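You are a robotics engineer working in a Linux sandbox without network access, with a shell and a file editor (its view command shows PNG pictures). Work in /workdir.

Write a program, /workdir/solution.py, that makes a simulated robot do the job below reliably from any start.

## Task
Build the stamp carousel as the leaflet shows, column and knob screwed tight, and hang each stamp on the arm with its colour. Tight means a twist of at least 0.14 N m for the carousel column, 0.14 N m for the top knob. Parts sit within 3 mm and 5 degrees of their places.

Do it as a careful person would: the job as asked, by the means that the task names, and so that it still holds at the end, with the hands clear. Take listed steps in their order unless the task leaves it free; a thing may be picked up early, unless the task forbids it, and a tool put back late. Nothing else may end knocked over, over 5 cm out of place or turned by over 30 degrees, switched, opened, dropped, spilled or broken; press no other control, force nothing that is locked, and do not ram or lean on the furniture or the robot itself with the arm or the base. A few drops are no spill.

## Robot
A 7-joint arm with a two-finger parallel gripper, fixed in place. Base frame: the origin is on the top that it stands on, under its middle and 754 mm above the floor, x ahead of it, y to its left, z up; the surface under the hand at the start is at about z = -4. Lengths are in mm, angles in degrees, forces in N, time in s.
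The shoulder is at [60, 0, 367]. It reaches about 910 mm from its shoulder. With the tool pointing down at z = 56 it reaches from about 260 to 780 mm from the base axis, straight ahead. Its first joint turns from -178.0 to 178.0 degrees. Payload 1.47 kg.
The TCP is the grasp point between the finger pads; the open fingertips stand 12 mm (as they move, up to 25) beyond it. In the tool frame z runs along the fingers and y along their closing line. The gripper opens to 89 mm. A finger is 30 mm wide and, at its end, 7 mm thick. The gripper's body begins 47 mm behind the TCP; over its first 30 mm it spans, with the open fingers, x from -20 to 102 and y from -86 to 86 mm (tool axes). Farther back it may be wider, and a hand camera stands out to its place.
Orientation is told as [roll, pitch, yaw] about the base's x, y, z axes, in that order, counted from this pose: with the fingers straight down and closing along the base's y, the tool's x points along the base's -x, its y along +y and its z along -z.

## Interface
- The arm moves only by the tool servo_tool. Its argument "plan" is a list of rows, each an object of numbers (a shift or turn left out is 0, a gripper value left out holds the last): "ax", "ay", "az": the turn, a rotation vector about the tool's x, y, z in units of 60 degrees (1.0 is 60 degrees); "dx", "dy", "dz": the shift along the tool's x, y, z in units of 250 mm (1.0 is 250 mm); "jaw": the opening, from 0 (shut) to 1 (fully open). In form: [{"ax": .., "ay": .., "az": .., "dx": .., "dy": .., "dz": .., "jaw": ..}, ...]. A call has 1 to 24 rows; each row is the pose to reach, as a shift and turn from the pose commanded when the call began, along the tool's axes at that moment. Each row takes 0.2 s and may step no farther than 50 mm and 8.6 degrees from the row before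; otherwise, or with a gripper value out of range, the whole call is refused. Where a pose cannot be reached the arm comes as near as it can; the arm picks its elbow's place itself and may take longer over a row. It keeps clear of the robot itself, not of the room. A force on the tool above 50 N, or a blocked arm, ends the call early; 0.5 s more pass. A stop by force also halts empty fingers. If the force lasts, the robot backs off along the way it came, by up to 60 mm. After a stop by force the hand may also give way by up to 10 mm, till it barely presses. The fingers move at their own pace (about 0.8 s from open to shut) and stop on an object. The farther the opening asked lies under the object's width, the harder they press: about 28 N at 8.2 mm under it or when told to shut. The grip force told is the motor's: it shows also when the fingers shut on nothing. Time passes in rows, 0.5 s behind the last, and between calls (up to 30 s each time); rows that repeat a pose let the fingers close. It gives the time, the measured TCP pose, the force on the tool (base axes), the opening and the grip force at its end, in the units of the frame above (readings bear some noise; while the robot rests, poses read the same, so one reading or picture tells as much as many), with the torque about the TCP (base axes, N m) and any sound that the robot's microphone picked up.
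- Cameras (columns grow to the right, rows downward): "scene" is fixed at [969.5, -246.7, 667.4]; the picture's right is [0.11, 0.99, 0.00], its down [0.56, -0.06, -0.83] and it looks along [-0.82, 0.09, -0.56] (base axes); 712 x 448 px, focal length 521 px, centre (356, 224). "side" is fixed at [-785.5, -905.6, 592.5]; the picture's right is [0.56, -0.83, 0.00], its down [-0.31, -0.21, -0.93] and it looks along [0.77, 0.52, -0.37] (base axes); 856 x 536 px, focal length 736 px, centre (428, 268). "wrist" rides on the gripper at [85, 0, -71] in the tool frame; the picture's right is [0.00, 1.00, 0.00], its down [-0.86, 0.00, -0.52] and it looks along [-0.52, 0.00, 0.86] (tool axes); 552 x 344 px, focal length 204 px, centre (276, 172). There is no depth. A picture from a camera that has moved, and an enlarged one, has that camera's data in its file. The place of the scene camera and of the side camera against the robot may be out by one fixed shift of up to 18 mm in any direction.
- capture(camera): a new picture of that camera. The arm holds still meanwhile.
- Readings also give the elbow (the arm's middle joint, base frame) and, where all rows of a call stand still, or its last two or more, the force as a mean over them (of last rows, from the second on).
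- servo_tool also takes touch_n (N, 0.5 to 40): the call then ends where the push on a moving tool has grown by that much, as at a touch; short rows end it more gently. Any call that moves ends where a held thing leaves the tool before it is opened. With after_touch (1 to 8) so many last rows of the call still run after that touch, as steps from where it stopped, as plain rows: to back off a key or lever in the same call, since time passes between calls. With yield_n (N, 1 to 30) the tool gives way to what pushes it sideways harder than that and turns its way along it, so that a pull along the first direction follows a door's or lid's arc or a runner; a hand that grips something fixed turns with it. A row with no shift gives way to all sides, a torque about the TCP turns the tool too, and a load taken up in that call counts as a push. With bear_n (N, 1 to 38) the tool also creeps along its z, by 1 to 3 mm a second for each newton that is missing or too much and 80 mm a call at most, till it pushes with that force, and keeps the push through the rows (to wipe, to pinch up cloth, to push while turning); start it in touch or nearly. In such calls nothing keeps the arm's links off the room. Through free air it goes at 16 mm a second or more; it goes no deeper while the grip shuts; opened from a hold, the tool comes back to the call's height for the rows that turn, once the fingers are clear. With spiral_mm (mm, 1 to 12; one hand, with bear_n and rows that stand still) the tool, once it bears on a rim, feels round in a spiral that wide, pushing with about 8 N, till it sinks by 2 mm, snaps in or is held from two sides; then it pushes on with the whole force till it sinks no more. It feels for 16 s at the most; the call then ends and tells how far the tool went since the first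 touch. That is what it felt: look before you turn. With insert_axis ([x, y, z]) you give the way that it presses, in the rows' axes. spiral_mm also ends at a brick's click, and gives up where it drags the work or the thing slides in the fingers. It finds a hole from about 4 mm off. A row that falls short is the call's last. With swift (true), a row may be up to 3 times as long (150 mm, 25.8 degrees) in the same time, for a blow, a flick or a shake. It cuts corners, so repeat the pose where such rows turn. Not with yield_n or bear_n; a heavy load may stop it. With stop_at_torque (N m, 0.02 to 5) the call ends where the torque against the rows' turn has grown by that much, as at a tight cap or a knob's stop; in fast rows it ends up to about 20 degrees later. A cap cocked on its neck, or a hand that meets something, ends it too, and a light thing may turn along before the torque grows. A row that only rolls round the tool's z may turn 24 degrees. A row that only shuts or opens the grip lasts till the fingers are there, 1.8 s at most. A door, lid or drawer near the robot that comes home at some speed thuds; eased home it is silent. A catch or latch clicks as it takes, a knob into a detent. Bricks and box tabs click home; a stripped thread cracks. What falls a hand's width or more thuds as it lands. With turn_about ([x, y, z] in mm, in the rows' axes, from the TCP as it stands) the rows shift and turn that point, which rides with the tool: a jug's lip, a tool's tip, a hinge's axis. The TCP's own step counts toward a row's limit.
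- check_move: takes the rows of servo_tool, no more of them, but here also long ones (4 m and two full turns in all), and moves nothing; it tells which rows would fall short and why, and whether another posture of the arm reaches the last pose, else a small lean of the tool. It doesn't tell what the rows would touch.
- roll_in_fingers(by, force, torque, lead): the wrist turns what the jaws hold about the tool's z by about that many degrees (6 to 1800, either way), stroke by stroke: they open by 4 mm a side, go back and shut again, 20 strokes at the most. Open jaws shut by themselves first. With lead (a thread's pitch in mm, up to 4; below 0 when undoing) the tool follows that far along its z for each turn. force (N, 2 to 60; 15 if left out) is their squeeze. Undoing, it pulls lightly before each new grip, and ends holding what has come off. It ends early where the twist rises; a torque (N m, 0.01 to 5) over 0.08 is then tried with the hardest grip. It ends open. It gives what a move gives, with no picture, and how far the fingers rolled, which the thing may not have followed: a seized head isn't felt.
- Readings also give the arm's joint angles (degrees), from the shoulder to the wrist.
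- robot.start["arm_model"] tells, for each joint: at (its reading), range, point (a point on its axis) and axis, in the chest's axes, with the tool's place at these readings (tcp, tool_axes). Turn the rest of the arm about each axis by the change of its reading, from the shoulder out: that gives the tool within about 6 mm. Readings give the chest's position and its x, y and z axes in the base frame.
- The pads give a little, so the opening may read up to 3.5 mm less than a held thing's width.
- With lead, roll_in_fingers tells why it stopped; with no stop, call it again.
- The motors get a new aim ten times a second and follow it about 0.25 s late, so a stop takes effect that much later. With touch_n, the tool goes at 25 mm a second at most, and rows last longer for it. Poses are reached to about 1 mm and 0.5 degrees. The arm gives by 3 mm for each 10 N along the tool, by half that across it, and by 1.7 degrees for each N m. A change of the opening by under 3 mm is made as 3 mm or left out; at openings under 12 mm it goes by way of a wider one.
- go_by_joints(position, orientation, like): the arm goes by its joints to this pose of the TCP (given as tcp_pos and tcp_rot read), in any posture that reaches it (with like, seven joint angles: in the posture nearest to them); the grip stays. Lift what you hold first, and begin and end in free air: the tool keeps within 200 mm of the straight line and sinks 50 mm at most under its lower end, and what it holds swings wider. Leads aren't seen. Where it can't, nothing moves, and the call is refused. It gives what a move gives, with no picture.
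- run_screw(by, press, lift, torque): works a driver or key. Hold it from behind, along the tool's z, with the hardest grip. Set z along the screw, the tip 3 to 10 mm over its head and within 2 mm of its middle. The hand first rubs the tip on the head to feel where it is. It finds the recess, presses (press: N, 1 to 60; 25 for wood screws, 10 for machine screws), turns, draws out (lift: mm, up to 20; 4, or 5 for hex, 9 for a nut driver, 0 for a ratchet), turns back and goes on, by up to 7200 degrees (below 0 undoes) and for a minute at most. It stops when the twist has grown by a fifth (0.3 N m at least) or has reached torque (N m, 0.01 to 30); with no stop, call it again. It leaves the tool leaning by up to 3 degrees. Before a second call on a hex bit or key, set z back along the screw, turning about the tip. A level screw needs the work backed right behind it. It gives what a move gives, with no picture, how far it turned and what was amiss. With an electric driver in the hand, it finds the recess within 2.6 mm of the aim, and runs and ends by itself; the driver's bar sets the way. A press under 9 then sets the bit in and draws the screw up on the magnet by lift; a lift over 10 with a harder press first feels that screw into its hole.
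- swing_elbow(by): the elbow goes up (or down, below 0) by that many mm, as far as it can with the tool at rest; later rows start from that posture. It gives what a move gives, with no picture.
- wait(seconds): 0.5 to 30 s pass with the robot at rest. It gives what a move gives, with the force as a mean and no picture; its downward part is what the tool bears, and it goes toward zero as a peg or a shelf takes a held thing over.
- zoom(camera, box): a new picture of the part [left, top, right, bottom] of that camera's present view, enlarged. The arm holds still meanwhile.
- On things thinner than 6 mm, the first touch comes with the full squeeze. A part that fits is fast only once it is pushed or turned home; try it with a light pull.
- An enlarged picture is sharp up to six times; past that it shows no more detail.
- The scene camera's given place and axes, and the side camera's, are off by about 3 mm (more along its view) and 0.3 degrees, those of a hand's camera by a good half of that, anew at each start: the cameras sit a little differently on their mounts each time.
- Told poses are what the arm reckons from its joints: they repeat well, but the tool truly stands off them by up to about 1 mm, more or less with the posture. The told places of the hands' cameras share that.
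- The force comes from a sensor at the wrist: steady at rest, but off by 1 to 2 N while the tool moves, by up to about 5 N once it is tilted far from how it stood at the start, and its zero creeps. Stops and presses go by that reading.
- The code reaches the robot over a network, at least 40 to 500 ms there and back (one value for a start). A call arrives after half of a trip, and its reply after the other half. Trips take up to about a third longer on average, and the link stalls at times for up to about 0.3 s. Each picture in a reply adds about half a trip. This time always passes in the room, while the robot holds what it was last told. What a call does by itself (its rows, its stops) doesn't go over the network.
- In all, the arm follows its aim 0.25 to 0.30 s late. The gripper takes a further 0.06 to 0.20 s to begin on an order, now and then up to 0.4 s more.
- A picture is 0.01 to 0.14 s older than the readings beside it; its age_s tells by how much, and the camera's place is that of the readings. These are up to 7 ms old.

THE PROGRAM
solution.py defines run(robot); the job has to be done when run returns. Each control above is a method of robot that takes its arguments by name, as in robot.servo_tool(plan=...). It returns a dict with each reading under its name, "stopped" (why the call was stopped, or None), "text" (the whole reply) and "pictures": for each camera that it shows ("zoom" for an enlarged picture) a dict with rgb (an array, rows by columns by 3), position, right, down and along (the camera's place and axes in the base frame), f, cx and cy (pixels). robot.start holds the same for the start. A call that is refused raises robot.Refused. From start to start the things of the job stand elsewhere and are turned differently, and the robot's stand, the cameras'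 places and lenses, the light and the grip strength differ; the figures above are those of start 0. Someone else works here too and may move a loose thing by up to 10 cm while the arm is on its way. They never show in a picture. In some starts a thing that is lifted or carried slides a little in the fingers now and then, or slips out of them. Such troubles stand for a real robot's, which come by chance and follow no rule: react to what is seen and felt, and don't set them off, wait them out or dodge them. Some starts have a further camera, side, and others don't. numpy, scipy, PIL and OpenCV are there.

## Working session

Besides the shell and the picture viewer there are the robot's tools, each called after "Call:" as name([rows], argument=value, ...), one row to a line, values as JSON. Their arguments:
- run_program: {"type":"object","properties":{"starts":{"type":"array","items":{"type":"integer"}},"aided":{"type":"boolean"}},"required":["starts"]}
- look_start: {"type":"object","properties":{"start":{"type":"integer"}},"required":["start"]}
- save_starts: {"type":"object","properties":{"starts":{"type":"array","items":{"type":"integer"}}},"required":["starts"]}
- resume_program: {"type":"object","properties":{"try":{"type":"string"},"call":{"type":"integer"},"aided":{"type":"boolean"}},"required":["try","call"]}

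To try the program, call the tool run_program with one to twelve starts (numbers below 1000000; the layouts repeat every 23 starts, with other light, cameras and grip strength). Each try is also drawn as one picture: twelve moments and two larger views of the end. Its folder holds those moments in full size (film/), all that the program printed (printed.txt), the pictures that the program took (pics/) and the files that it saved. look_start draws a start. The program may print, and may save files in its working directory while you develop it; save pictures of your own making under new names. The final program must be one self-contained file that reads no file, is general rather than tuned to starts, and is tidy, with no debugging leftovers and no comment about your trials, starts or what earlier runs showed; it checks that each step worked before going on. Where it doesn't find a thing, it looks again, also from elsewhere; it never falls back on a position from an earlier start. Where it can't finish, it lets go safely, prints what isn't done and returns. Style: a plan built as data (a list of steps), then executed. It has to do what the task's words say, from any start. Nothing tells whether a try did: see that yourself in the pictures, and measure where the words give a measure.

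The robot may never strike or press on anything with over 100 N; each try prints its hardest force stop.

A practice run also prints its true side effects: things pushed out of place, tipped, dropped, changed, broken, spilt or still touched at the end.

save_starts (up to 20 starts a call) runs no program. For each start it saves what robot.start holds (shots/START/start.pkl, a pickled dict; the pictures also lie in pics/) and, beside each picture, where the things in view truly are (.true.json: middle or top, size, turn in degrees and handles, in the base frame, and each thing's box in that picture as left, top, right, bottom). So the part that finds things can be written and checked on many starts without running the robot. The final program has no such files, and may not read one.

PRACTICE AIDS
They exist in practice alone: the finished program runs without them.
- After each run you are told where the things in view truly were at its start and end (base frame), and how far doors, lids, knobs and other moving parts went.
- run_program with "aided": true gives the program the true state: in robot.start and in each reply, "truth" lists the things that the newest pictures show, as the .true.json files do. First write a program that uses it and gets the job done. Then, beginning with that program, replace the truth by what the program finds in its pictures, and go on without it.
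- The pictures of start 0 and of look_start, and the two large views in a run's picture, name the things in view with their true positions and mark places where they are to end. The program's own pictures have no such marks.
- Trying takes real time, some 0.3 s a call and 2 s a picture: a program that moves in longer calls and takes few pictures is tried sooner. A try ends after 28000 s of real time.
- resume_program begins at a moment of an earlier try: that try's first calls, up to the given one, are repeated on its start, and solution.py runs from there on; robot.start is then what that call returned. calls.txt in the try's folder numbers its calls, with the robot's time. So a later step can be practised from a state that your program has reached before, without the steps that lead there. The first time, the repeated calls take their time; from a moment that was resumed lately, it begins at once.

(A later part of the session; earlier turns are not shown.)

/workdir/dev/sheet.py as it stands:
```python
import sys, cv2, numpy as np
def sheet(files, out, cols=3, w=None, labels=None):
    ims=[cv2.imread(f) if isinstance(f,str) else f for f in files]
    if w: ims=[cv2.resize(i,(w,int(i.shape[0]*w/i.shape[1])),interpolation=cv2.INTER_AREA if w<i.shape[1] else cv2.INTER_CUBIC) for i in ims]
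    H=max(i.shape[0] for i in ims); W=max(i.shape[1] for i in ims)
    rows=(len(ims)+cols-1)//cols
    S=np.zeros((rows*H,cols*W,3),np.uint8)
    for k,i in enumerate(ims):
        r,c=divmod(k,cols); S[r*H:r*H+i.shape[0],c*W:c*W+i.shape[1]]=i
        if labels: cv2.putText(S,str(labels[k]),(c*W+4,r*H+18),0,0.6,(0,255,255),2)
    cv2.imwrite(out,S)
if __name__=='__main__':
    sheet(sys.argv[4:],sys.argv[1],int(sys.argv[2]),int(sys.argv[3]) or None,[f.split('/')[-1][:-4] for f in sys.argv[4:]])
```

View /workdir/dev/scene_0.png

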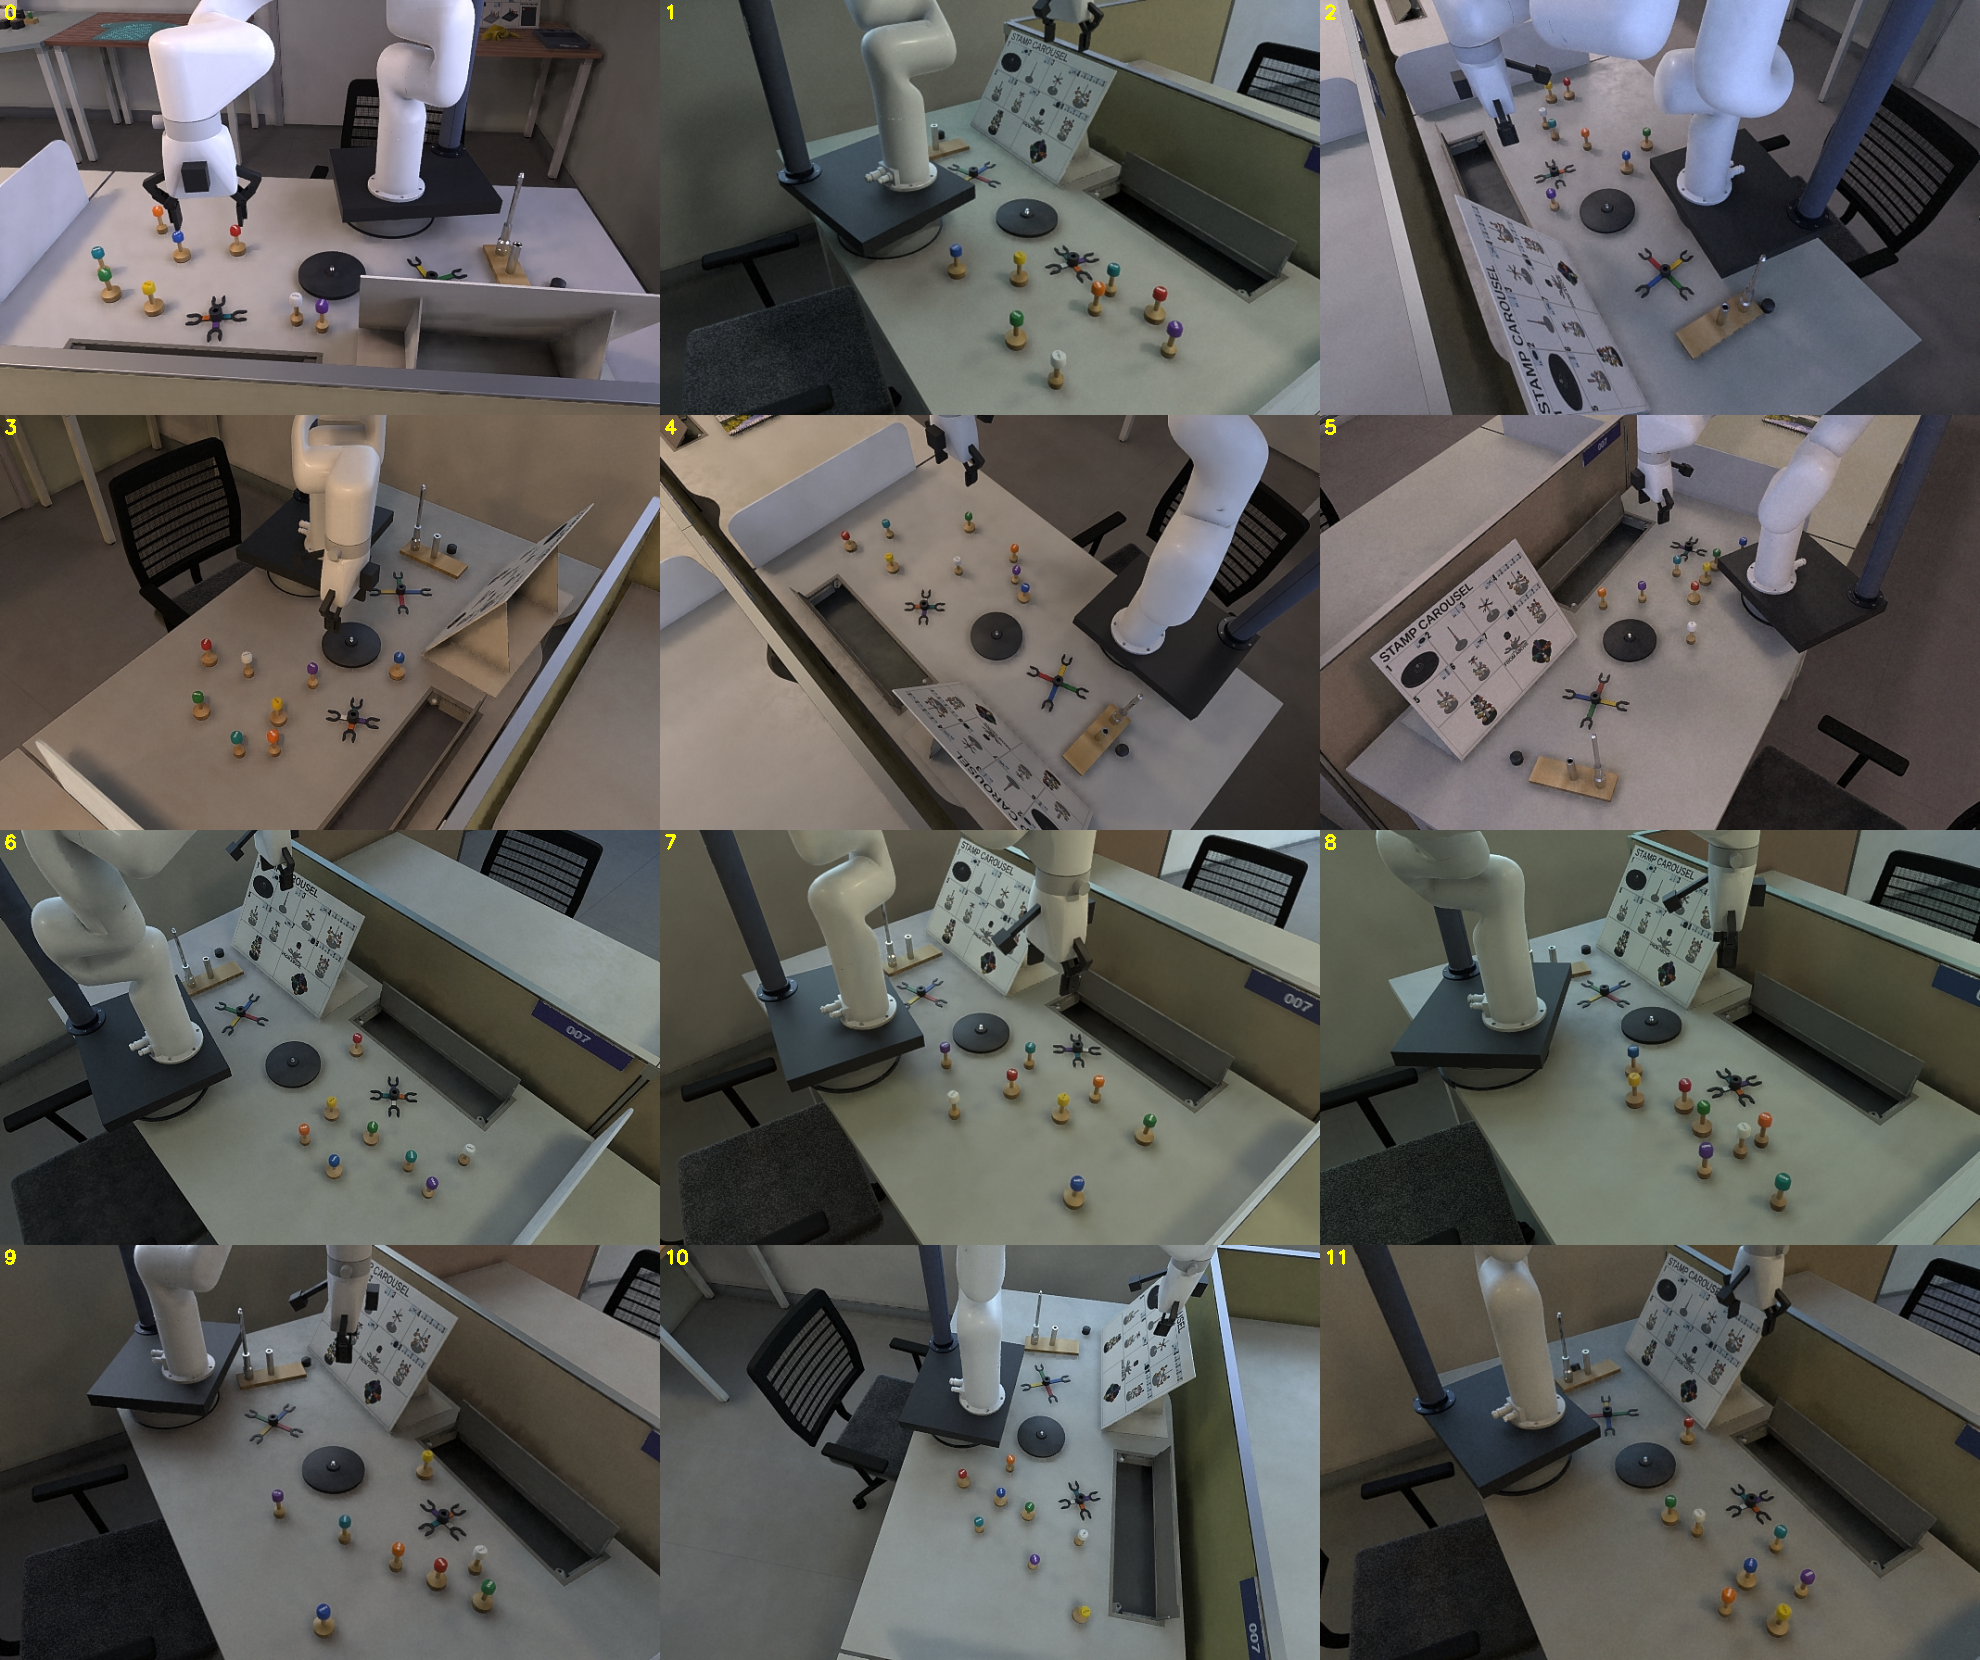

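View /workdir/dev/side_0.png

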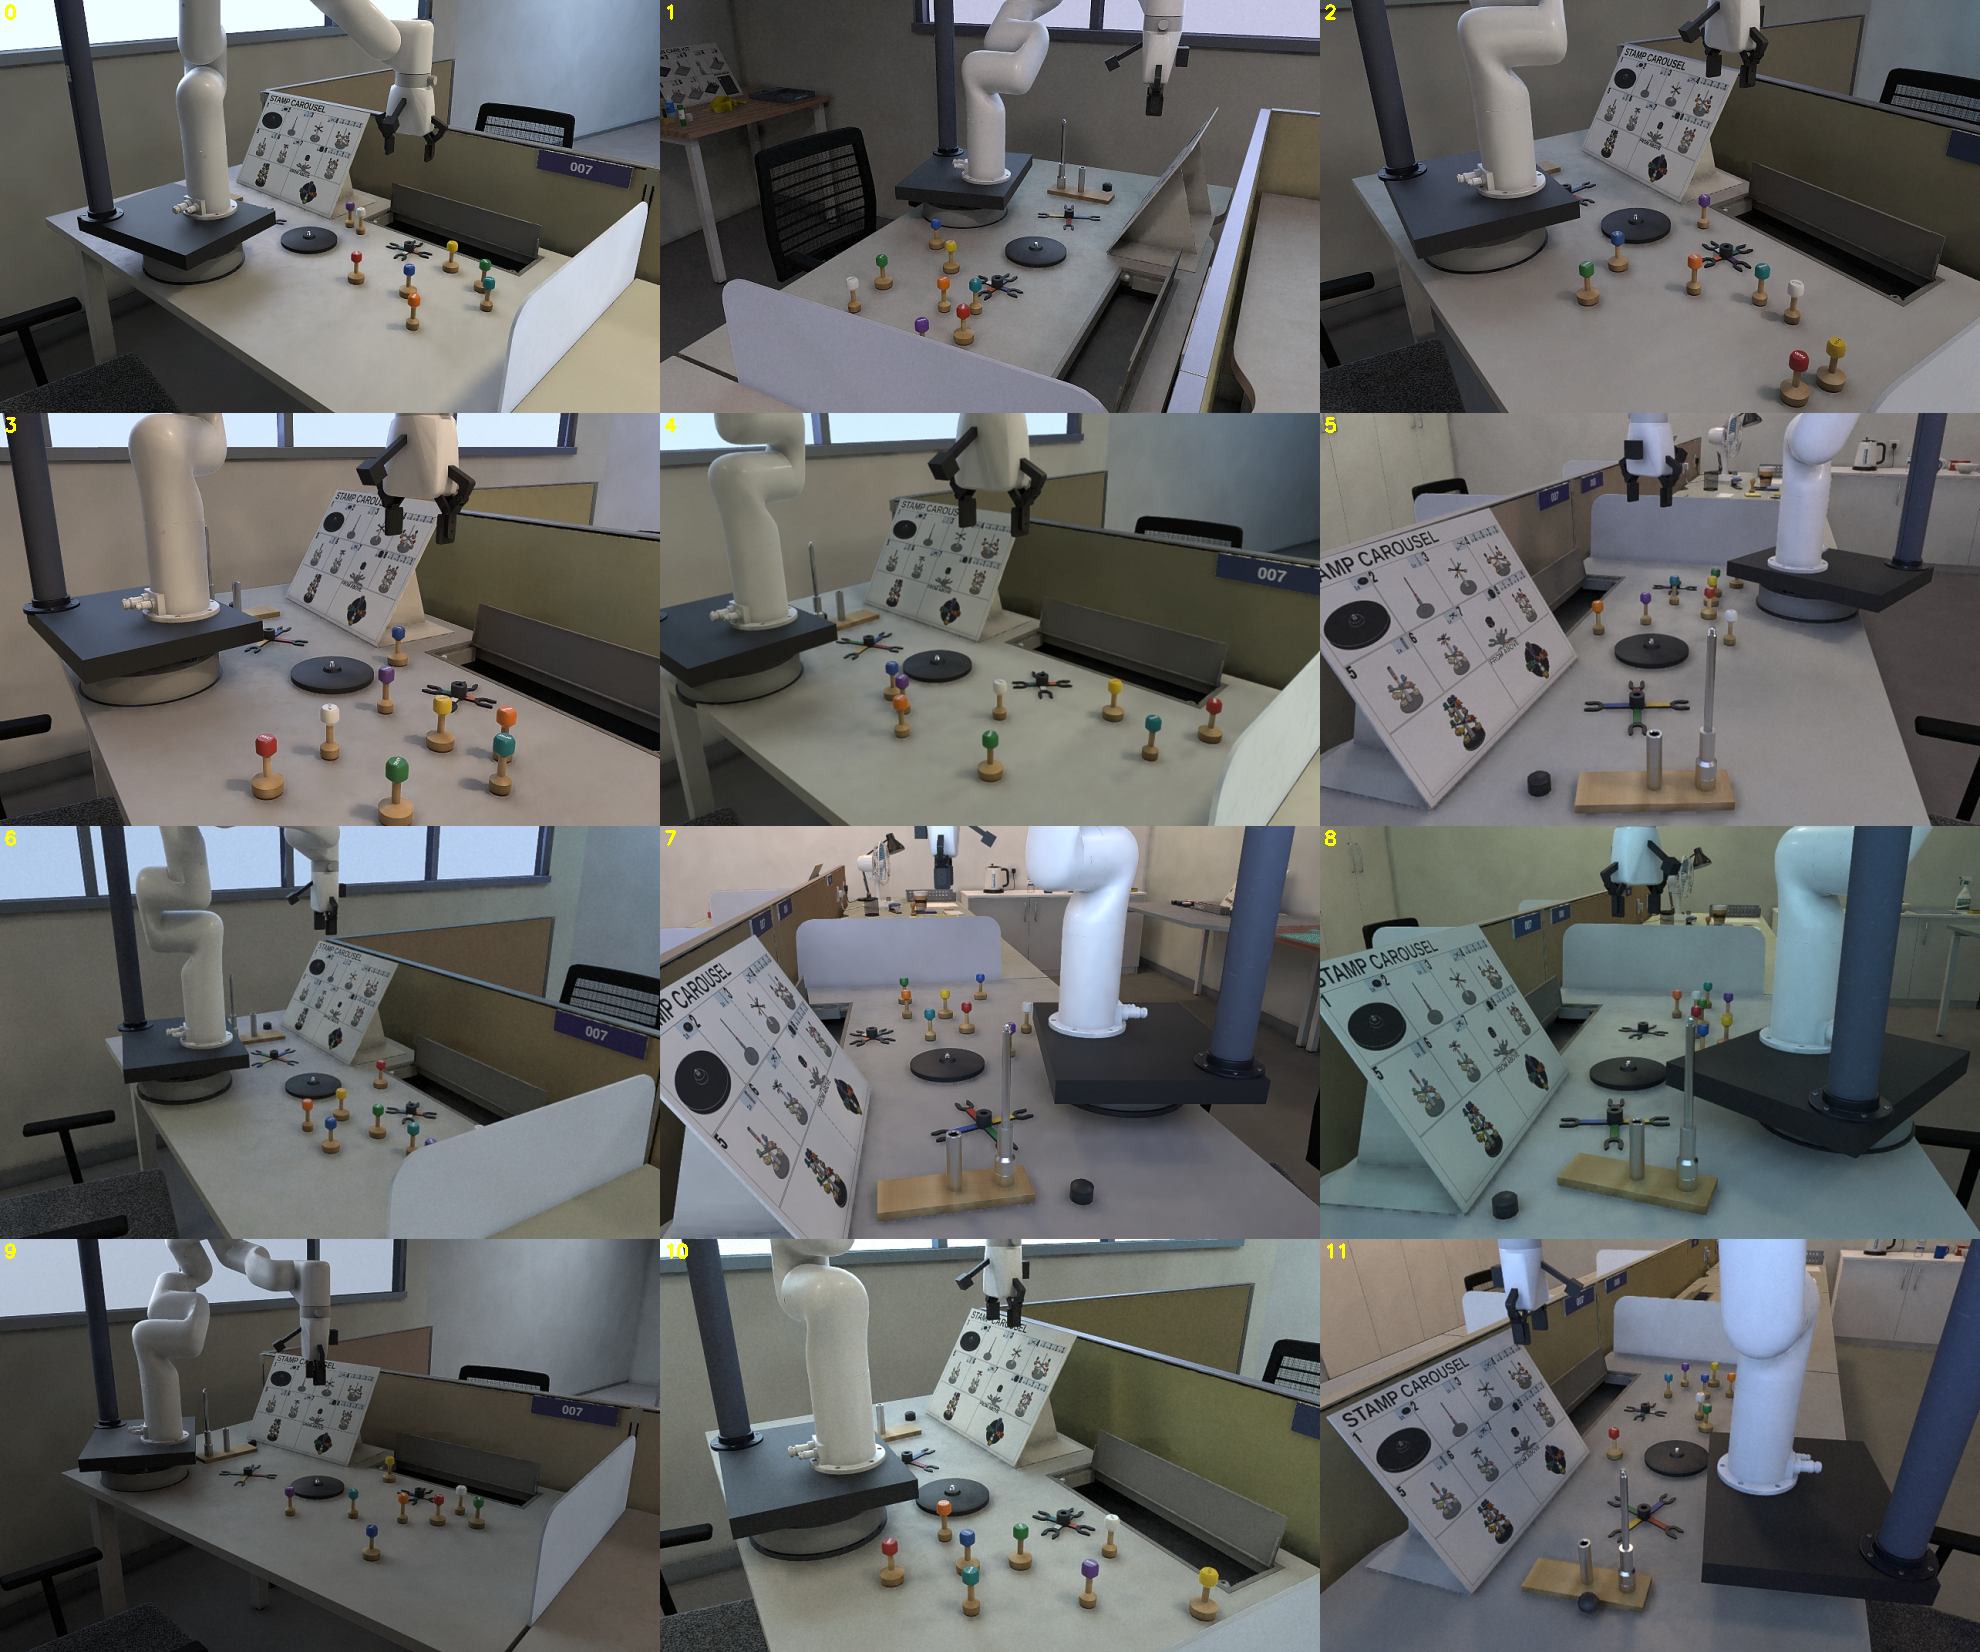

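```bash
cd /workdir && cat > solution.py <<'EOF'
import numpy as np
def proj(p, P):
    d=np.array(P,float)-p['position']
    z=d@p['along']
    return np.array([p['cx']+p['f']*(d@p['right'])/z, p['cy']+p['f']*(d@p['down'])/z]), z
def run(robot):
    s=robot.start
    print(s['truth'])
    for box in ([0,120,340,333],[0,300,340,513],[0,170,170,277],[110,150,280,257],[50,270,220,377],[160,230,330,337],[110,340,280,447],[200,270,370,377]):
        r=robot.zoom(camera='side',box=box)
    print(r['text'])
    p=s['pictures']['side']
    for P,w in (([681,253,106],400),([681,253,40],150),([681,253,180],150),([813,108,5],100),([597,52,5],200),([440,-70,8],200),([304,7,28],150)):
        c,z=proj(p,P); h=w*p['f']/z/2
        robot.zoom(camera='side',box=[int(c[0]-h),int(c[1]-h*.626),int(c[0]+h),int(min(535,c[1]+h*.626))])
EOF
python3 - <<'EOF'
import json,glob
for i in range(23):
    T={}
    for f in glob.glob(f'/workdir/shots/{i}/pics/*.true.json'):
        for t in json.load(open(f))['things']: T[(t['name'],tuple(t['centre']))]=t
    print(i,[(t['name'][-6:],t['yaw'],t['tilt'],t['foot_top_z']) for k,t in sorted(T.items()) if t['name'] in('top knob','leaflet','peg board','carousel foot') or t.get('tilt',0)>0])
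EOF
```

```text
0 [('l foot', -98.0, 0, [-4.0, 24.0]), ('p knob', -103.0, 0, [-4.0, 17.0])]
1 [('l foot', -116.0, 0, [-1.0, 27.0]), ('eaflet', -102.0, 0, [-1.0, 264.0]), ('p knob', -113.0, 0, [-1.0, 20.0])]
2 [('l foot', -85.0, 0, [-2.0, 26.0]), ('eaflet', -85.0, 0, [-2.0, 263.0]), ('p knob', -37.0, 0, [-2.0, 19.0])]
3 [('l foot', -103.0, 0, [0.0, 28.0]), ('p knob', 59.0, 0, [0.0, 21.0])]
4 [('l foot', -89.0, 0, [-1.0, 27.0]), ('p knob', -160.0, 0, [-1.0, 20.0])]
5 [('l foot', -149.0, 0, [-6.0, 22.0]), ('p knob', 100.0, 0, [-6.0, 15.0])]
6 [('l foot', -57.0, 0, [-9.0, 19.0]), ('eaflet', -79.0, 0, [-9.0, 257.0]), (' board', -86.0, 0, [-9.0, 22.0]), ('p knob', 116.0, 0, [-9.0, 12.0])]
7 [('l foot', -82.0, 0, [-9.0, 19.0]), ('p knob', 29.0, 0, [-9.0, 12.0])]
8 [('l foot', -53.0, 0, [-4.0, 24.0]), ('p knob', -73.0, 0, [-4.0, 17.0])]
9 [('l foot', -53.0, 0, [-1.0, 27.0]), ('eaflet', -52.0, 0, [-1.0, 265.0]), (' board', -63.0, 0, [-1.0, 30.0]), ('p knob', -128.0, 0, [-1.0, 20.0])]
10 [('l foot', -78.0, 0, [-9.0, 19.0]), ('eaflet', -85.0, 0, [-9.0, 257.0]), (' board', -83.0, 0, [-9.0, 22.0]), ('p knob', -109.0, 0, [-9.0, 12.0])]
11 [('l foot', -99.0, 0, [-10.0, 18.0]), ('eaflet', -99.0, 0, [-10.0, 255.0]), ('p knob', 100.0, 35, [-12.0, 25.0])]
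12 [('l foot', -101.0, 0, [-5.0, 23.0]), ('eaflet', -105.0, 0, [-5.0, 261.0]), ('p knob', -3.0, 0, [-5.0, 16.0])]
13 [('l foot', -99.0, 0, [-2.0, 26.0]), ('p knob', 26.0, 0, [-2.0, 19.0])]
14 [('l foot', -98.0, 0, [-1.0, 27.0]), ('eaflet', -100.0, 0, [-1.0, 264.0]), (' board', -102.0, 0, [-1.0, 30.0]), ('p knob', -53.0, 37, [-5.0, 36.0])]
15 [('l foot', 102.0, 0, [-2.0, 26.0]), ('p knob', 166.0, 0, [-2.0, 19.0])]
16 [('l foot', -74.0, 0, [-8.0, 20.0]), ('eaflet', -88.0, 0, [-8.0, 257.0]), ('p knob', 83.0, 0, [-8.0, 13.0])]
17 [('l foot', -39.0, 0, [-9.0, 19.0]), ('p knob', -40.0, 0, [3.0, 24.0])]
18 [('l foot', -86.0, 0, [0.0, 28.0]), ('eaflet', -80.0, 0, [0.0, 265.0]), (' board', -86.0, 0, [0.0, 31.0]), ('p knob', -151.0, 0, [0.0, 21.0])]
19 [('l foot', -87.0, 0, [-6.0, 22.0]), (' wheel', 158.0, 1, [-6.0, 18.0]), ('p knob', 155.0, 0, [-6.0, 15.0])]
20 [('l foot', -87.0, 0, [-6.0, 22.0]), ('p knob', -6.0, 0, [-6.0, 15.0])]
21 [('l foot', -101.0, 0, [-1.0, 27.0]), ('p knob', 144.0, 0, [-1.0, 20.0])]
22 [('l foot', -95.0, 0, [-7.0, 21.0]), ('p knob', -168.0, 0, [-7.0, 14.0])]
```

Call:
run_program(starts=[5], aided=true)

```text
start 5: the program ran to its end; ended at 2 s after 15 calls; force stops 0; side effects: none; picture: runs/003_start5/film.png
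truly, at the start (base frame, mm): carousel foot middle [440.0, -70.0, 8.0], turned -149.0 degrees; spacer tube middle [725.0, 211.0, 42.0], turned -134.0 degrees; round stamp middle [219.0, -112.0, 28.0], turned -82.0 degrees; round stamp middle [-1.0, -198.0, 28.0], turned 108.0 degrees; round stamp middle [93.0, -194.0, 28.0], turned -155.0 degrees; round stamp middle [150.0, -159.0, 28.0], turned 65.0 degrees; large wheel middle [597.0, 52.0, 5.0], turned -134.0 degrees; round stamp middle [446.0, -213.0, 28.0], turned -165.0 degrees; round stamp middle [341.0, -183.0, 28.0], turned -1.0 degrees; round stamp middle [206.0, -225.0, 28.0], turned 81.0 degrees; round stamp middle [304.0, 7.0, 28.0], turned 61.0 degrees; small wheel middle [117.0, -302.0, 5.0], turned -143.0 degrees; carousel column middle [681.0, 253.0, 106.0], turned -134.0 degrees; top knob middle [813.0, 108.0, 5.0], turned 100.0 degrees; neighbouring cable flap middle [390.0, -449.0, 33.0], turned to 100.0 degrees (shut 0.0, open 105.0)
truly, at the end (base frame, mm): carousel foot middle [440.0, -70.0, 8.0], turned -149.0 degrees; spacer tube middle [725.0, 211.0, 42.0], turned -134.0 degrees; round stamp middle [219.0, -112.0, 28.0], turned -82.0 degrees; round stamp middle [-1.0, -198.0, 28.0], turned 108.0 degrees; round stamp middle [93.0, -194.0, 28.0], turned -155.0 degrees; round stamp middle [150.0, -159.0, 28.0], turned 65.0 degrees; large wheel middle [597.0, 52.0, 5.0], turned -134.0 degrees; round stamp middle [446.0, -213.0, 28.0], turned -165.0 degrees; round stamp middle [341.0, -183.0, 28.0], turned -1.0 degrees; round stamp middle [206.0, -225.0, 28.0], turned 81.0 degrees; round stamp middle [304.0, 7.0, 28.0], turned 61.0 degrees; small wheel middle [117.0, -302.0, 5.0], turned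 -143.0 degrees; carousel column middle [681.0, 253.0, 106.0], turned -134.0 degrees; top knob middle [813.0, 108.0, 5.0], turned 100.0 degrees; neighbouring cable flap middle [390.0, -449.0, 33.0], turned to 100.0 degrees (shut 0.0, open 105.0)
truly, parts that move: neighbouring cable flap turns from 0 (shut) to 105 (open) degrees: 100 at the start, 100 to 100 on the way, 100 at the end
[{'name': 'carousel foot', 'centre': [440.0, -70.0, 8.0], 'size': [138.0, 138.0, 28.0], 'yaw': -149.0, 'tilt': 0, 'foot_top_z': [-6.0, 22.0]}, {'name': 'spacer tube', 'centre': [725.0, 211.0, 42.0], 'size': [18.0, 17.0, 72.0], 'yaw': -134.0, 'tilt': 0, 'foot_top_z': [6.0, 78.0]}, {'name': 'round stamp', 'centre': [219.0, -112.0, 28.0], 'size': [36.0, 36.0, 67.0], 'yaw': -82.0, 'tilt': 0, 'foot_top_z': [-6.0, 61.0]}, {'name': 'round stamp', 'centre': [-1.0, -198.0, 28.0], 'size': [36.0, 36.0, 67.0], 'yaw': 108.0, 'tilt': 0, 'foot_top_z': [-6.0, 61.0]}, {'name': 'round stamp', 'centre': [93.0, -194.0, 28.0], 'size': [36.0, 36.0, 67.0], 'yaw': -155.0, 'tilt': 0, 'foot_top_z': [-6.0, 61.0]}, {'name': 'round stamp', 'centre': [150.0, -159.0, 28.0], 'size': [36.0, 36.0, 67.0], 'yaw': 65.0, 'tilt': 0, 'foot_top_z': [-6.0, 61.0]}, {'name': 'large wheel', 'centre': [597.0, 52.0, 5.0], 'size': [160.0, 160.0, 22.0], 'yaw': -134.0, 'tilt': 0, 'foot_top_z': [-6.0, 16.0]}, {'name': 'round stamp', 'centre': [446.0, -213.0, 28.0], 'size': [24.0, 24.0, 67.0], 'yaw': -165.0, 'tilt': 0, 'foot_top_z': [-6.0, 61.0]}, {'name': 'round stamp', 'centre': [341.0, -183.0, 28.0], 'size': [24.0, 24.0, 67.0], 'yaw': -1.0, 'tilt': 0, 'foot_top_z': [-6.0, 61.0]}, {'name': 'round stamp', 'centre': [206.0, -225.0, 28.0], 'size': [24.0, 24.0, 67.0], 'yaw': 81.0, 'tilt': 0, 'foot_top_z': [-6.0, 61.0]}, {'name': 'round stamp',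 'centre': [304.0, 7.0, 28.0], 'size': [24.0, 24.0, 67.0], 'yaw': 61.0, 'tilt': 0, 'foot_top_z': [-6.0, 61.0]}, {'name': 'small wheel', 'centre': [117.0, -302.0, 5.0], 'size': [112.0, 112.0, 22.0], 'yaw': -143.0, 'tilt': 0, 'foot_top_z': [-6.0, 16.0]}, {'name': 'carousel column', 'centre': [681.0, 253.0, 106.0], 'size': [25.0, 25.0, 200.0], 'yaw': -134.0, 'tilt': 0, 'foot_top_z': [6.0, 207.0]}, {'name': 'top knob', 'centre': [813.0, 108.0, 5.0], 'size': [28.0, 28.0, 21.0], 'yaw': 100.0, 'tilt': 0, 'foot_top_z': [-6.0, 15.0]}, {'name': 'neighbouring cable flap', 'centre': [390.0, -449.0, 33.0], 'handles': [[393.0, -454.0, 71.0]], 'moves': 'turns', 'axis': [0.86, 0.51, 0.0], 'pivot': [386.0, -442.0, -7.0], 'now': 100.0, 'shut_open': [0.0, 105.0]}]
5.01 times; it has an f, cx and cy of its own
```

```bash
cd /workdir && ls runs/003_start5 runs/003_start5/pics; cat runs/003_start5/calls.txt | head -3; python3 dev/sheet.py dev/a.png 2 856 $(ls runs/003_start5/pics/*zoom*.png | sed -n '3,8p');  python3 dev/sheet.py dev/b.png 3 640 $(ls runs/003_start5/pics/*zoom*.png | sed -n '10,15p')
```

```text
runs/003_start5:
calls.txt
film
film.png
pics
printed.txt
solution.py

runs/003_start5/pics:
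000_scene.json
000_scene.png
000_side.json
000_side.png
000_wrist.json
000_wrist.png
001_zoom.json
001_zoom.png
002_zoom.json
002_zoom.png
003_zoom.json
003_zoom.png
004_zoom.json
004_zoom.png
005_zoom.json
005_zoom.png
006_zoom.json
006_zoom.png
007_zoom.json
007_zoom.png
008_zoom.json
008_zoom.png
009_zoom.json
009_zoom.png
010_zoom.json
010_zoom.png
011_zoom.json
011_zoom.png
012_zoom.json
012_zoom.png
013_zoom.json
013_zoom.png
014_zoom.json
014_zoom.png
015_zoom.json
015_zoom.png
1 0.1 s zoom
2 0.2 s zoom
3 0.4 s zoom
```

View /workdir/dev/a.png

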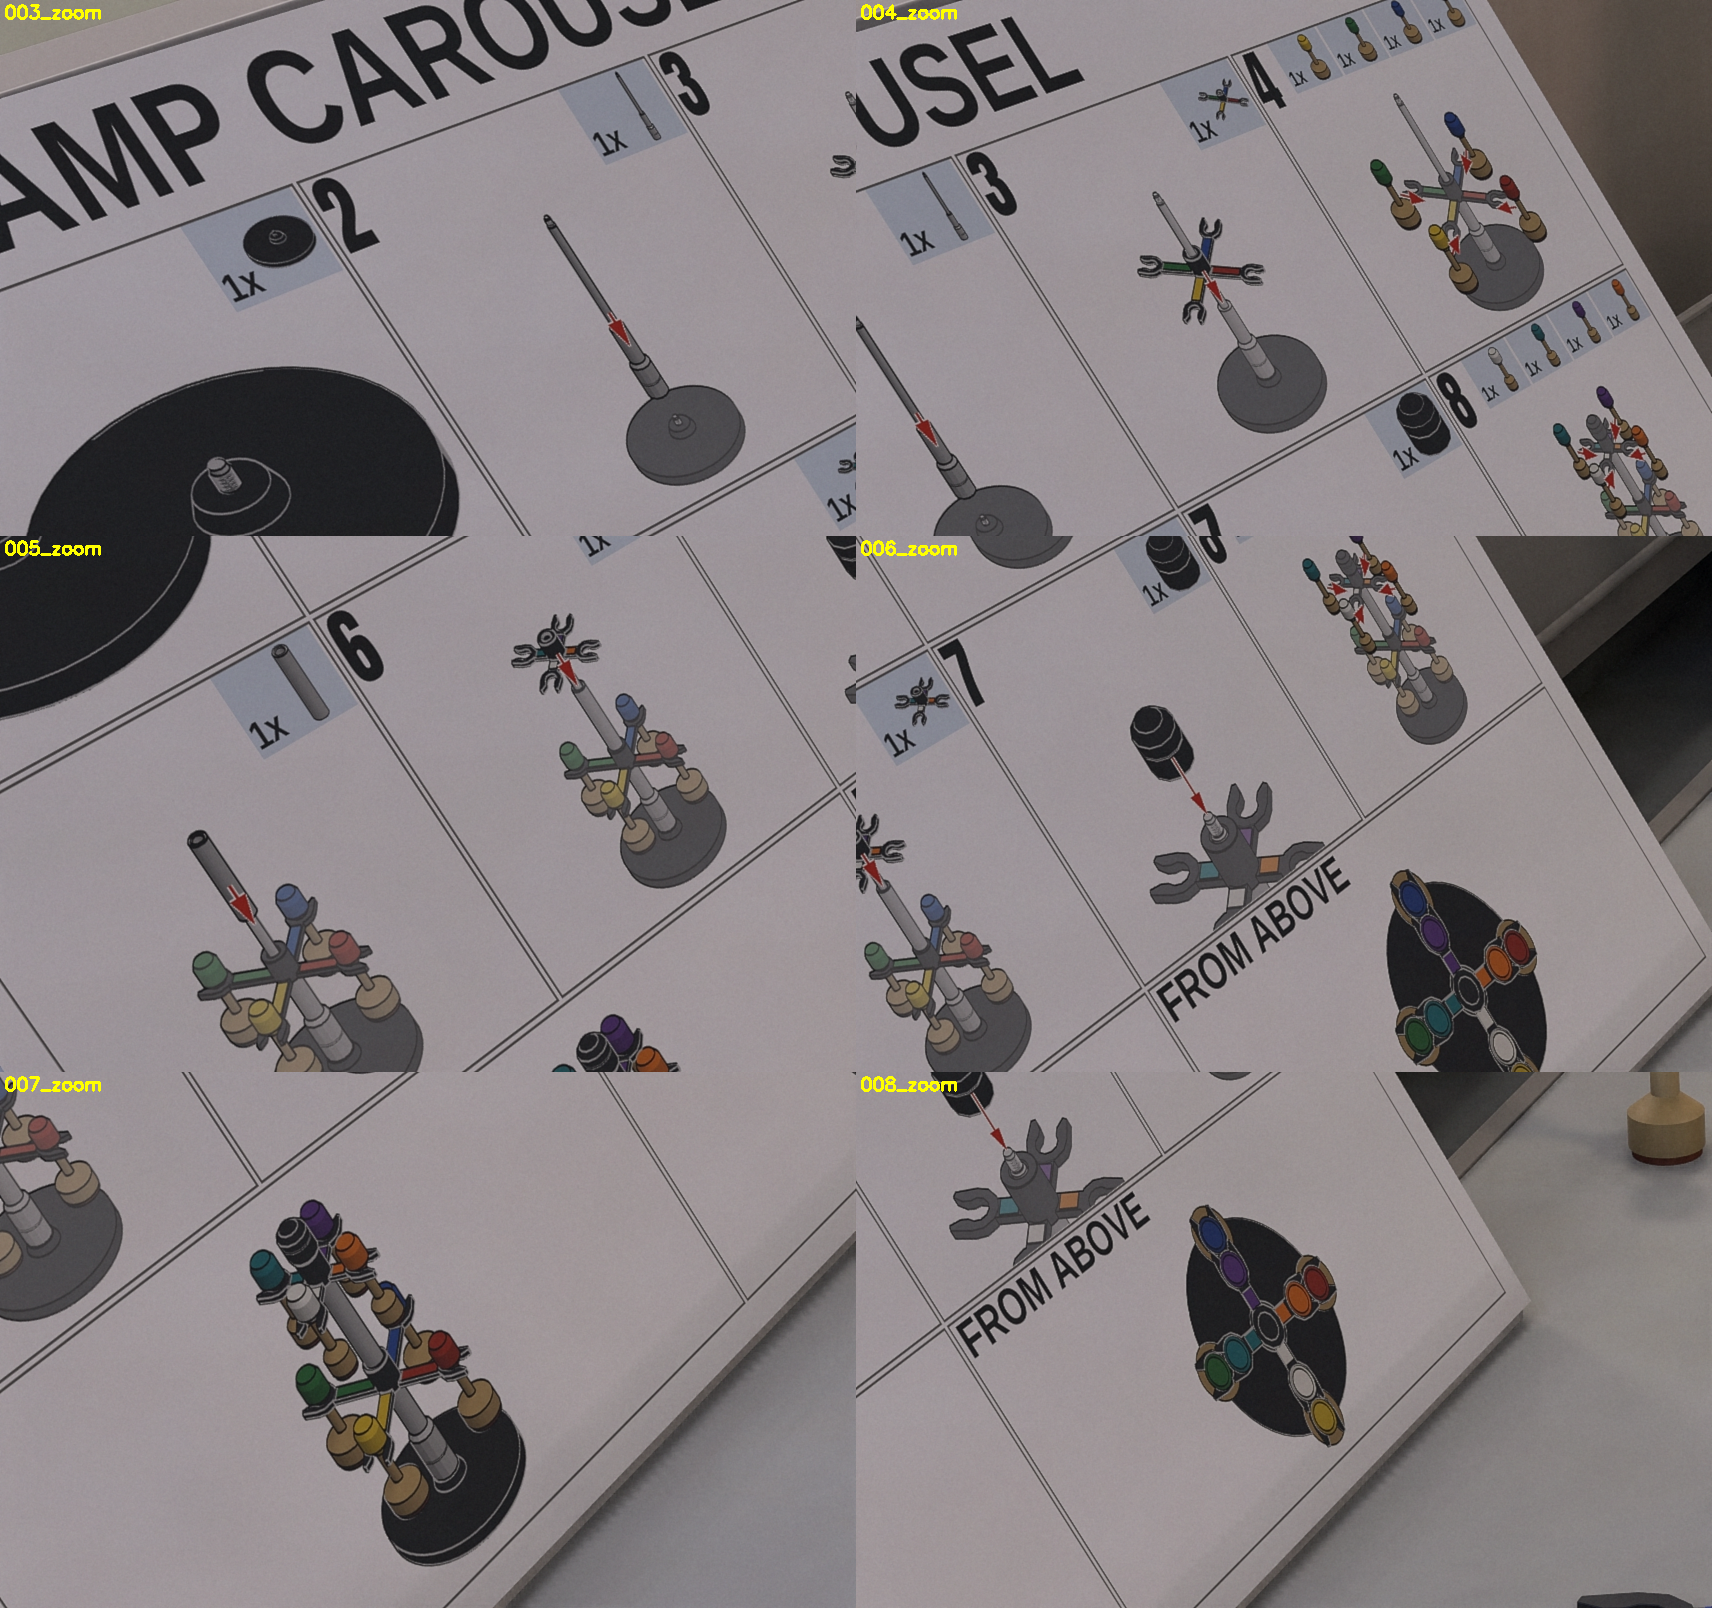

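View /workdir/dev/b.png

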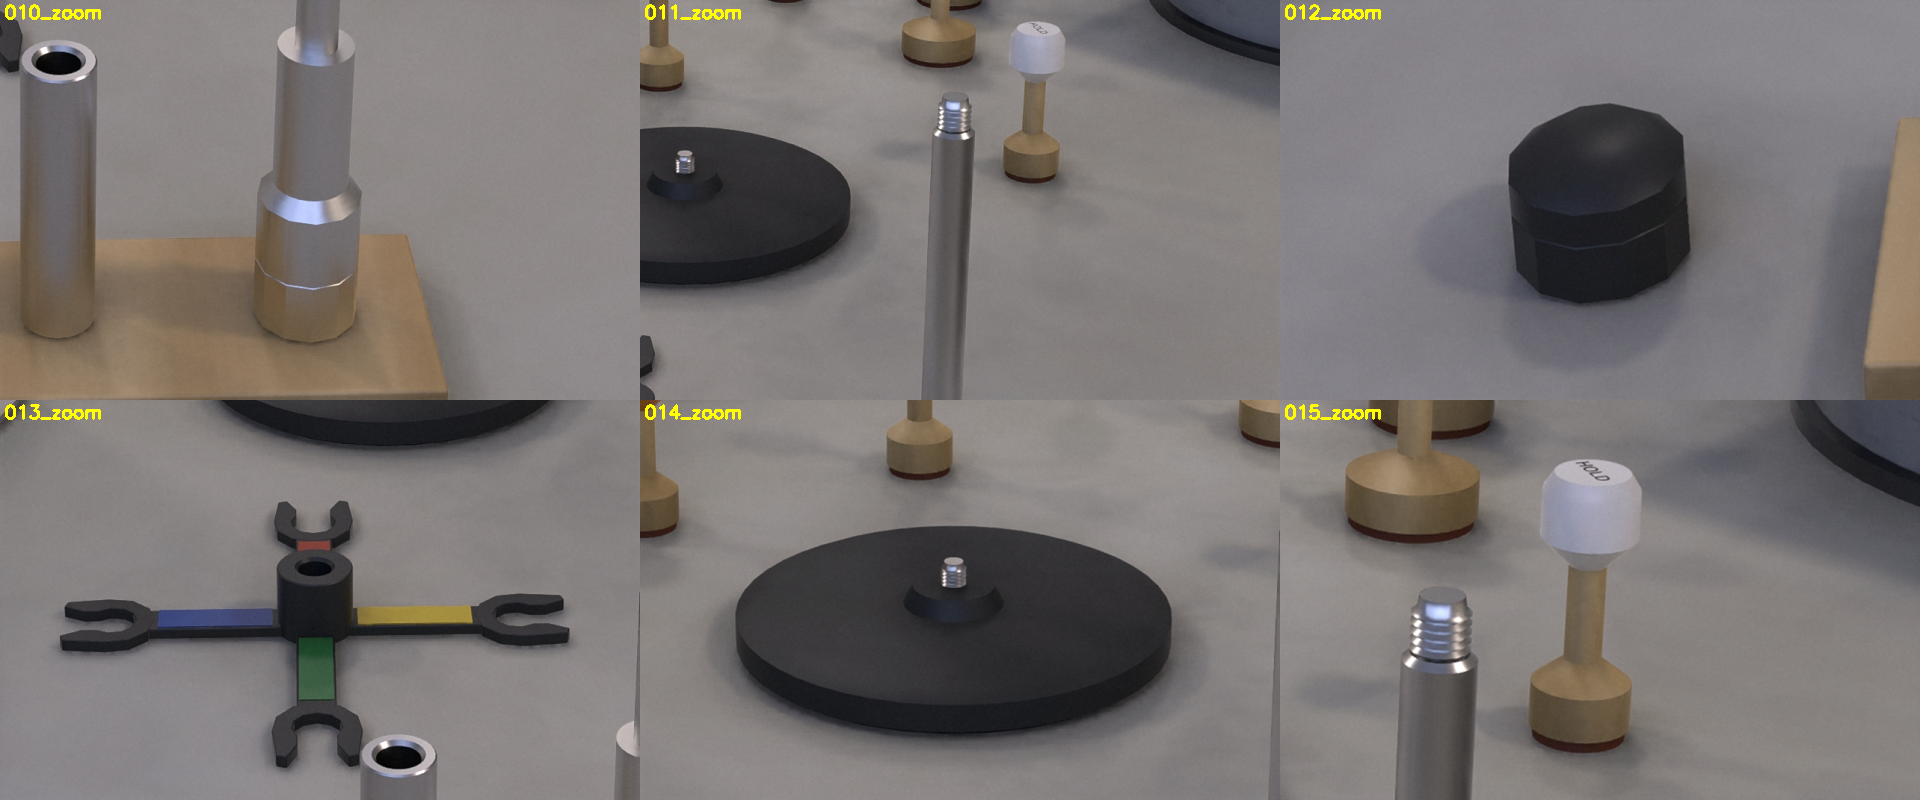

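```bash
cd /workdir && cat > dev/base0.py <<'EOF'
import numpy as np, time, pickle
from scipy.spatial.transform import Rotation as Rot
R0=np.diag([-1.,1,-1])
def RofRPY(r): return Rot.from_euler('xyz',r,degrees=True).as_matrix()@R0
def RPY(R): return Rot.from_matrix(R@R0).as_euler('xyz',degrees=True)
def proj(p, P):
    d=np.array(P,float)-p['position']
    z=d@p['along']
    return np.array([p['cx']+p['f']*(d@p['right'])/z, p['cy']+p['f']*(d@p['down'])/z]), z
class A:
    def __init__(s,robot): s.r=robot; s.last=robot.start; s.cams=dict(robot.start['pictures'])
    @property
    def p(s): return np.array(s.last['tcp_pos'])
    @property
    def R(s): return RofRPY(s.last['tcp_rot'])
    def rows(s,p,R,step=40,n=None):
        d=s.R.T@(np.array(p)-s.p); w=Rot.from_matrix(s.R.T@R).as_rotvec(degrees=True)
        n=n or int(max(1,np.ceil(np.linalg.norm(d)/step),np.ceil(np.linalg.norm(w)/8.4)))
        return [dict(zip(('dx','dy','dz','ax','ay','az'),map(float,np.r_[d/250,w/60]*k/n))) for k in range(1,n+1)]
    def go(s,p,R=None,jaw=None,step=40,**kw):
        R=s.R if R is None else R
        while True:
            rows=s.rows(p,R,step)
            if jaw is not None:
                for r in rows: r['jaw']=jaw
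            s.last=s.r.servo_tool(plan=rows[:24],**kw)
            if len(rows)<=24 or s.last['stopped']: return s.last
    def jaw(s,j):
        s.last=s.r.servo_tool(plan=[{'jaw':j}]); return s.last
    def zoom(s,cam,P,w):
        p=s.cams[cam]
        if cam=='wrist': p=s.r.capture(camera='wrist')['pictures']['wrist']
        H,W=p['rgb'].shape[:2]
        c,z=proj(p,P); h=w*p['f']/z/2
        return s.r.zoom(camera=cam,box=[max(0,int(c[0]-h)),max(0,int(c[1]-h*.626)),min(W,int(c[0]+h)),int(min(H,c[1]+h*.626))])
    def brief(s,tag=''):
        l=s.last; print(tag,l['time'],l['tcp_pos'],l['tcp_rot'],'F',l['force'],'T',l['ft_torque'],'gap',l['finger_gap'],l['gripper_force'],l['joint angles'],l['stopped'])
EOF
cat dev/base0.py > solution.py; cat >> solution.py <<'EOF'
def run(robot):
    a=A(robot)
    t=time.time()
    r=a.go([330,0,300],RofRPY([0,0,0])); print(time.time()-t, r['text'], r.keys(), r['pictures'].keys())
    t=time.time()
    r=a.zoom('side',[330,0,400],450); print(time.time()-t,r['text'],r.keys())
    a.zoom('side',[330,0,340],250)
    a.jaw(0.25); a.brief()
    a.zoom('side',[330,0,340],250)
    a.go([330,0,300],RofRPY([0,0,90])); a.brief()
    a.zoom('side',[330,0,340],250)
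    robot.capture(camera='wrist')
    a.jaw(1); a.brief()
    a.zoom('side',[330,0,400],450)
    a.jaw(0.5); a.brief()
    a.zoom('side',[330,0,340],250)
    a.jaw(0.); a.brief()
    a.zoom('side',[330,0,340],250)
    r=robot.capture(camera='wrist'); print(r['text'])
    for p in ([240,0,56],[220,0,56],[200,0,200],[230,0,120],[800,0,56],[60,-180,56]):
        for yaw in (0,90,180):
            t=time.time()
            r=robot.check_move(plan=a.rows(p,RofRPY([0,0,yaw]),n=1)); print(p,yaw,round(time.time()-t,2),r['text'])
    print(r)
EOF
```

```text
(no output)
```

Call:
run_program(starts=[7])

```text
start 7: the program ran to its end; ended at 23 s after 33 calls; force stops 0; side effects: none; picture: runs/004_start7/film.png
truly, at the start (base frame, mm): carousel foot middle [298.0, -76.0, 5.0], turned -82.0 degrees; spacer tube middle [263.0, 301.0, 39.0], turned -79.0 degrees; round stamp middle [269.0, -272.0, 25.0], turned 133.0 degrees; round stamp middle [243.0, -534.0, 25.0], turned 151.0 degrees; round stamp middle [438.0, -493.0, 25.0], turned -152.0 degrees; round stamp middle [324.0, -375.0, 25.0], turned -146.0 degrees; large wheel middle [229.0, 138.0, 2.0], turned -63.0 degrees; round stamp middle [415.0, -369.0, 25.0], turned 151.0 degrees; round stamp middle [181.0, -133.0, 25.0], turned 4.0 degrees; round stamp middle [344.0, -221.0, 25.0], turned 42.0 degrees; round stamp middle [138.0, -269.0, 25.0], turned -146.0 degrees; small wheel middle [470.0, -231.0, 2.0], turned 58.0 degrees; carousel column middle [204.0, 290.0, 103.0], turned -79.0 degrees; top knob middle [114.0, 306.0, 2.0], turned 29.0 degrees; neighbouring cable flap middle [647.0, -253.0, 31.0], turned to 92.1 degrees (shut 0.0, open 105.0)
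truly, at the end (base frame, mm): carousel foot middle [298.0, -76.0, 5.0], turned -82.0 degrees; spacer tube middle [263.0, 301.0, 39.0], turned -79.0 degrees; round stamp middle [269.0, -272.0, 25.0], turned 133.0 degrees; round stamp middle [243.0, -534.0, 25.0], turned 151.0 degrees; round stamp middle [438.0, -493.0, 25.0], turned -152.0 degrees; round stamp middle [324.0, -375.0, 25.0], turned -146.0 degrees; large wheel middle [229.0, 138.0, 2.0], turned -63.0 degrees; round stamp middle [415.0, -369.0, 25.0], turned 151.0 degrees; round stamp middle [181.0, -133.0, 25.0], turned 4.0 degrees; round stamp middle [344.0, -221.0, 25.0], turned 42.0 degrees; round stamp middle [138.0, -269.0, 25.0], turned -146.0 degrees; small wheel middle [470.0, -231.0, 2.0], turned 58.0 degrees; carousel column middle [204.0, 290.0, 103.0], turned -79.0 degrees; top knob middle [114.0, 306.0, 2.0], turned 29.0 degrees; leaflet middle [487.0, 242.0, 124.0], turned -82.0 degrees; peg board middle [263.0, 301.0, 7.0], turned -79.0 degrees
truly, parts that move: neighbouring cable flap turns from 0 (shut) to 105 (open) degrees: 92.1 at the start, 92.1 to 92.1 on the way, 92.1 at the end
ll short: row 1 (row 1: the arm would meet the robot's body; short by 111.0 mm and 48.0 degrees; no clear posture reaches the last pose from here; it does with the tool turned by [0.0, 15.0, 0.0] degrees about the base axes)
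[230, 0, 120] 90 0.2 would fall short: row 1 (row 1: the arm would meet the robot's body; short by 113.0 mm and 0.0 degrees; another posture of the arm reaches the last pose)
[230, 0, 120] 180 0.24 would fall short: row 1 (row 1: the arm would meet the robot's body; short by 112.0 mm and 49.0 degrees; another posture of the arm reaches the last pose)
[800, 0, 56] 0 0.29 would fall short: row 1 (row 1: the arm is stretched; short by 21.0 mm and 4.0 degrees; no clear posture reaches the last pose from here; it does with the tool turned by [21.0, -21.0, 0.0] degrees about the base axes)
[800, 0, 56] 90 0.27 would fall short: row 1 (row 1: the arm is stretched; short by 21.0 mm and 0.0 degrees; no clear posture reaches the last pose from here; it does with the tool turned by [0.0, -30.0, 0.0] degrees about the base axes)
[800, 0, 56] 180 0.25 would fall short: row 1 (row 1: the arm is stretched; short by 21.0 mm and 4.0 degrees; no clear posture reaches the last pose from here; it does with the tool turned by [21.0, -21.0, 0.0] degrees about the base axes)
[60, -180, 56] 0 0.23 would fall short: row 1 (row 1: the arm would meet the robot's body; short by 290.0 mm and 64.0 degrees; no clear posture reaches the last pose from here; it does with the tool turned by [11.0, 11.0, 0.0] degrees about the base axes)
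[60, -180, 56] 90 0.22 would fall short: row 1 (row 1: the arm would meet the robot's body; short by 289.0 mm and 0.0 degrees; another posture of the arm reaches the last pose)
[60, -180, 56] 180 0.24 would fall short: row 1 (row 1: the arm would meet the robot's body; short by 289.0 mm and 64.0 degrees; no clear posture reaches the last pose from here; it does with the tool turned by [15.0, 0.0, 0.0] degrees about the base axes)
{'stopped': None, 'text': "would fall short: row 1 (row 1: the arm would meet the robot's body; short by 289.0 mm and 64.0 degrees; no clear posture reaches the last pose from here; it does with the tool turned by [15.0, 0.0, 0.0] degrees about the base axes)", 'would fall short': "row 1 (row 1: the arm would meet the robot's body; short by 289.0 mm and 64.0 degrees; no clear posture reaches the last pose from here; it does with the tool turned by [15.0, 0.0, 0.0] degrees about the base axes)", 'pictures': {}}
```

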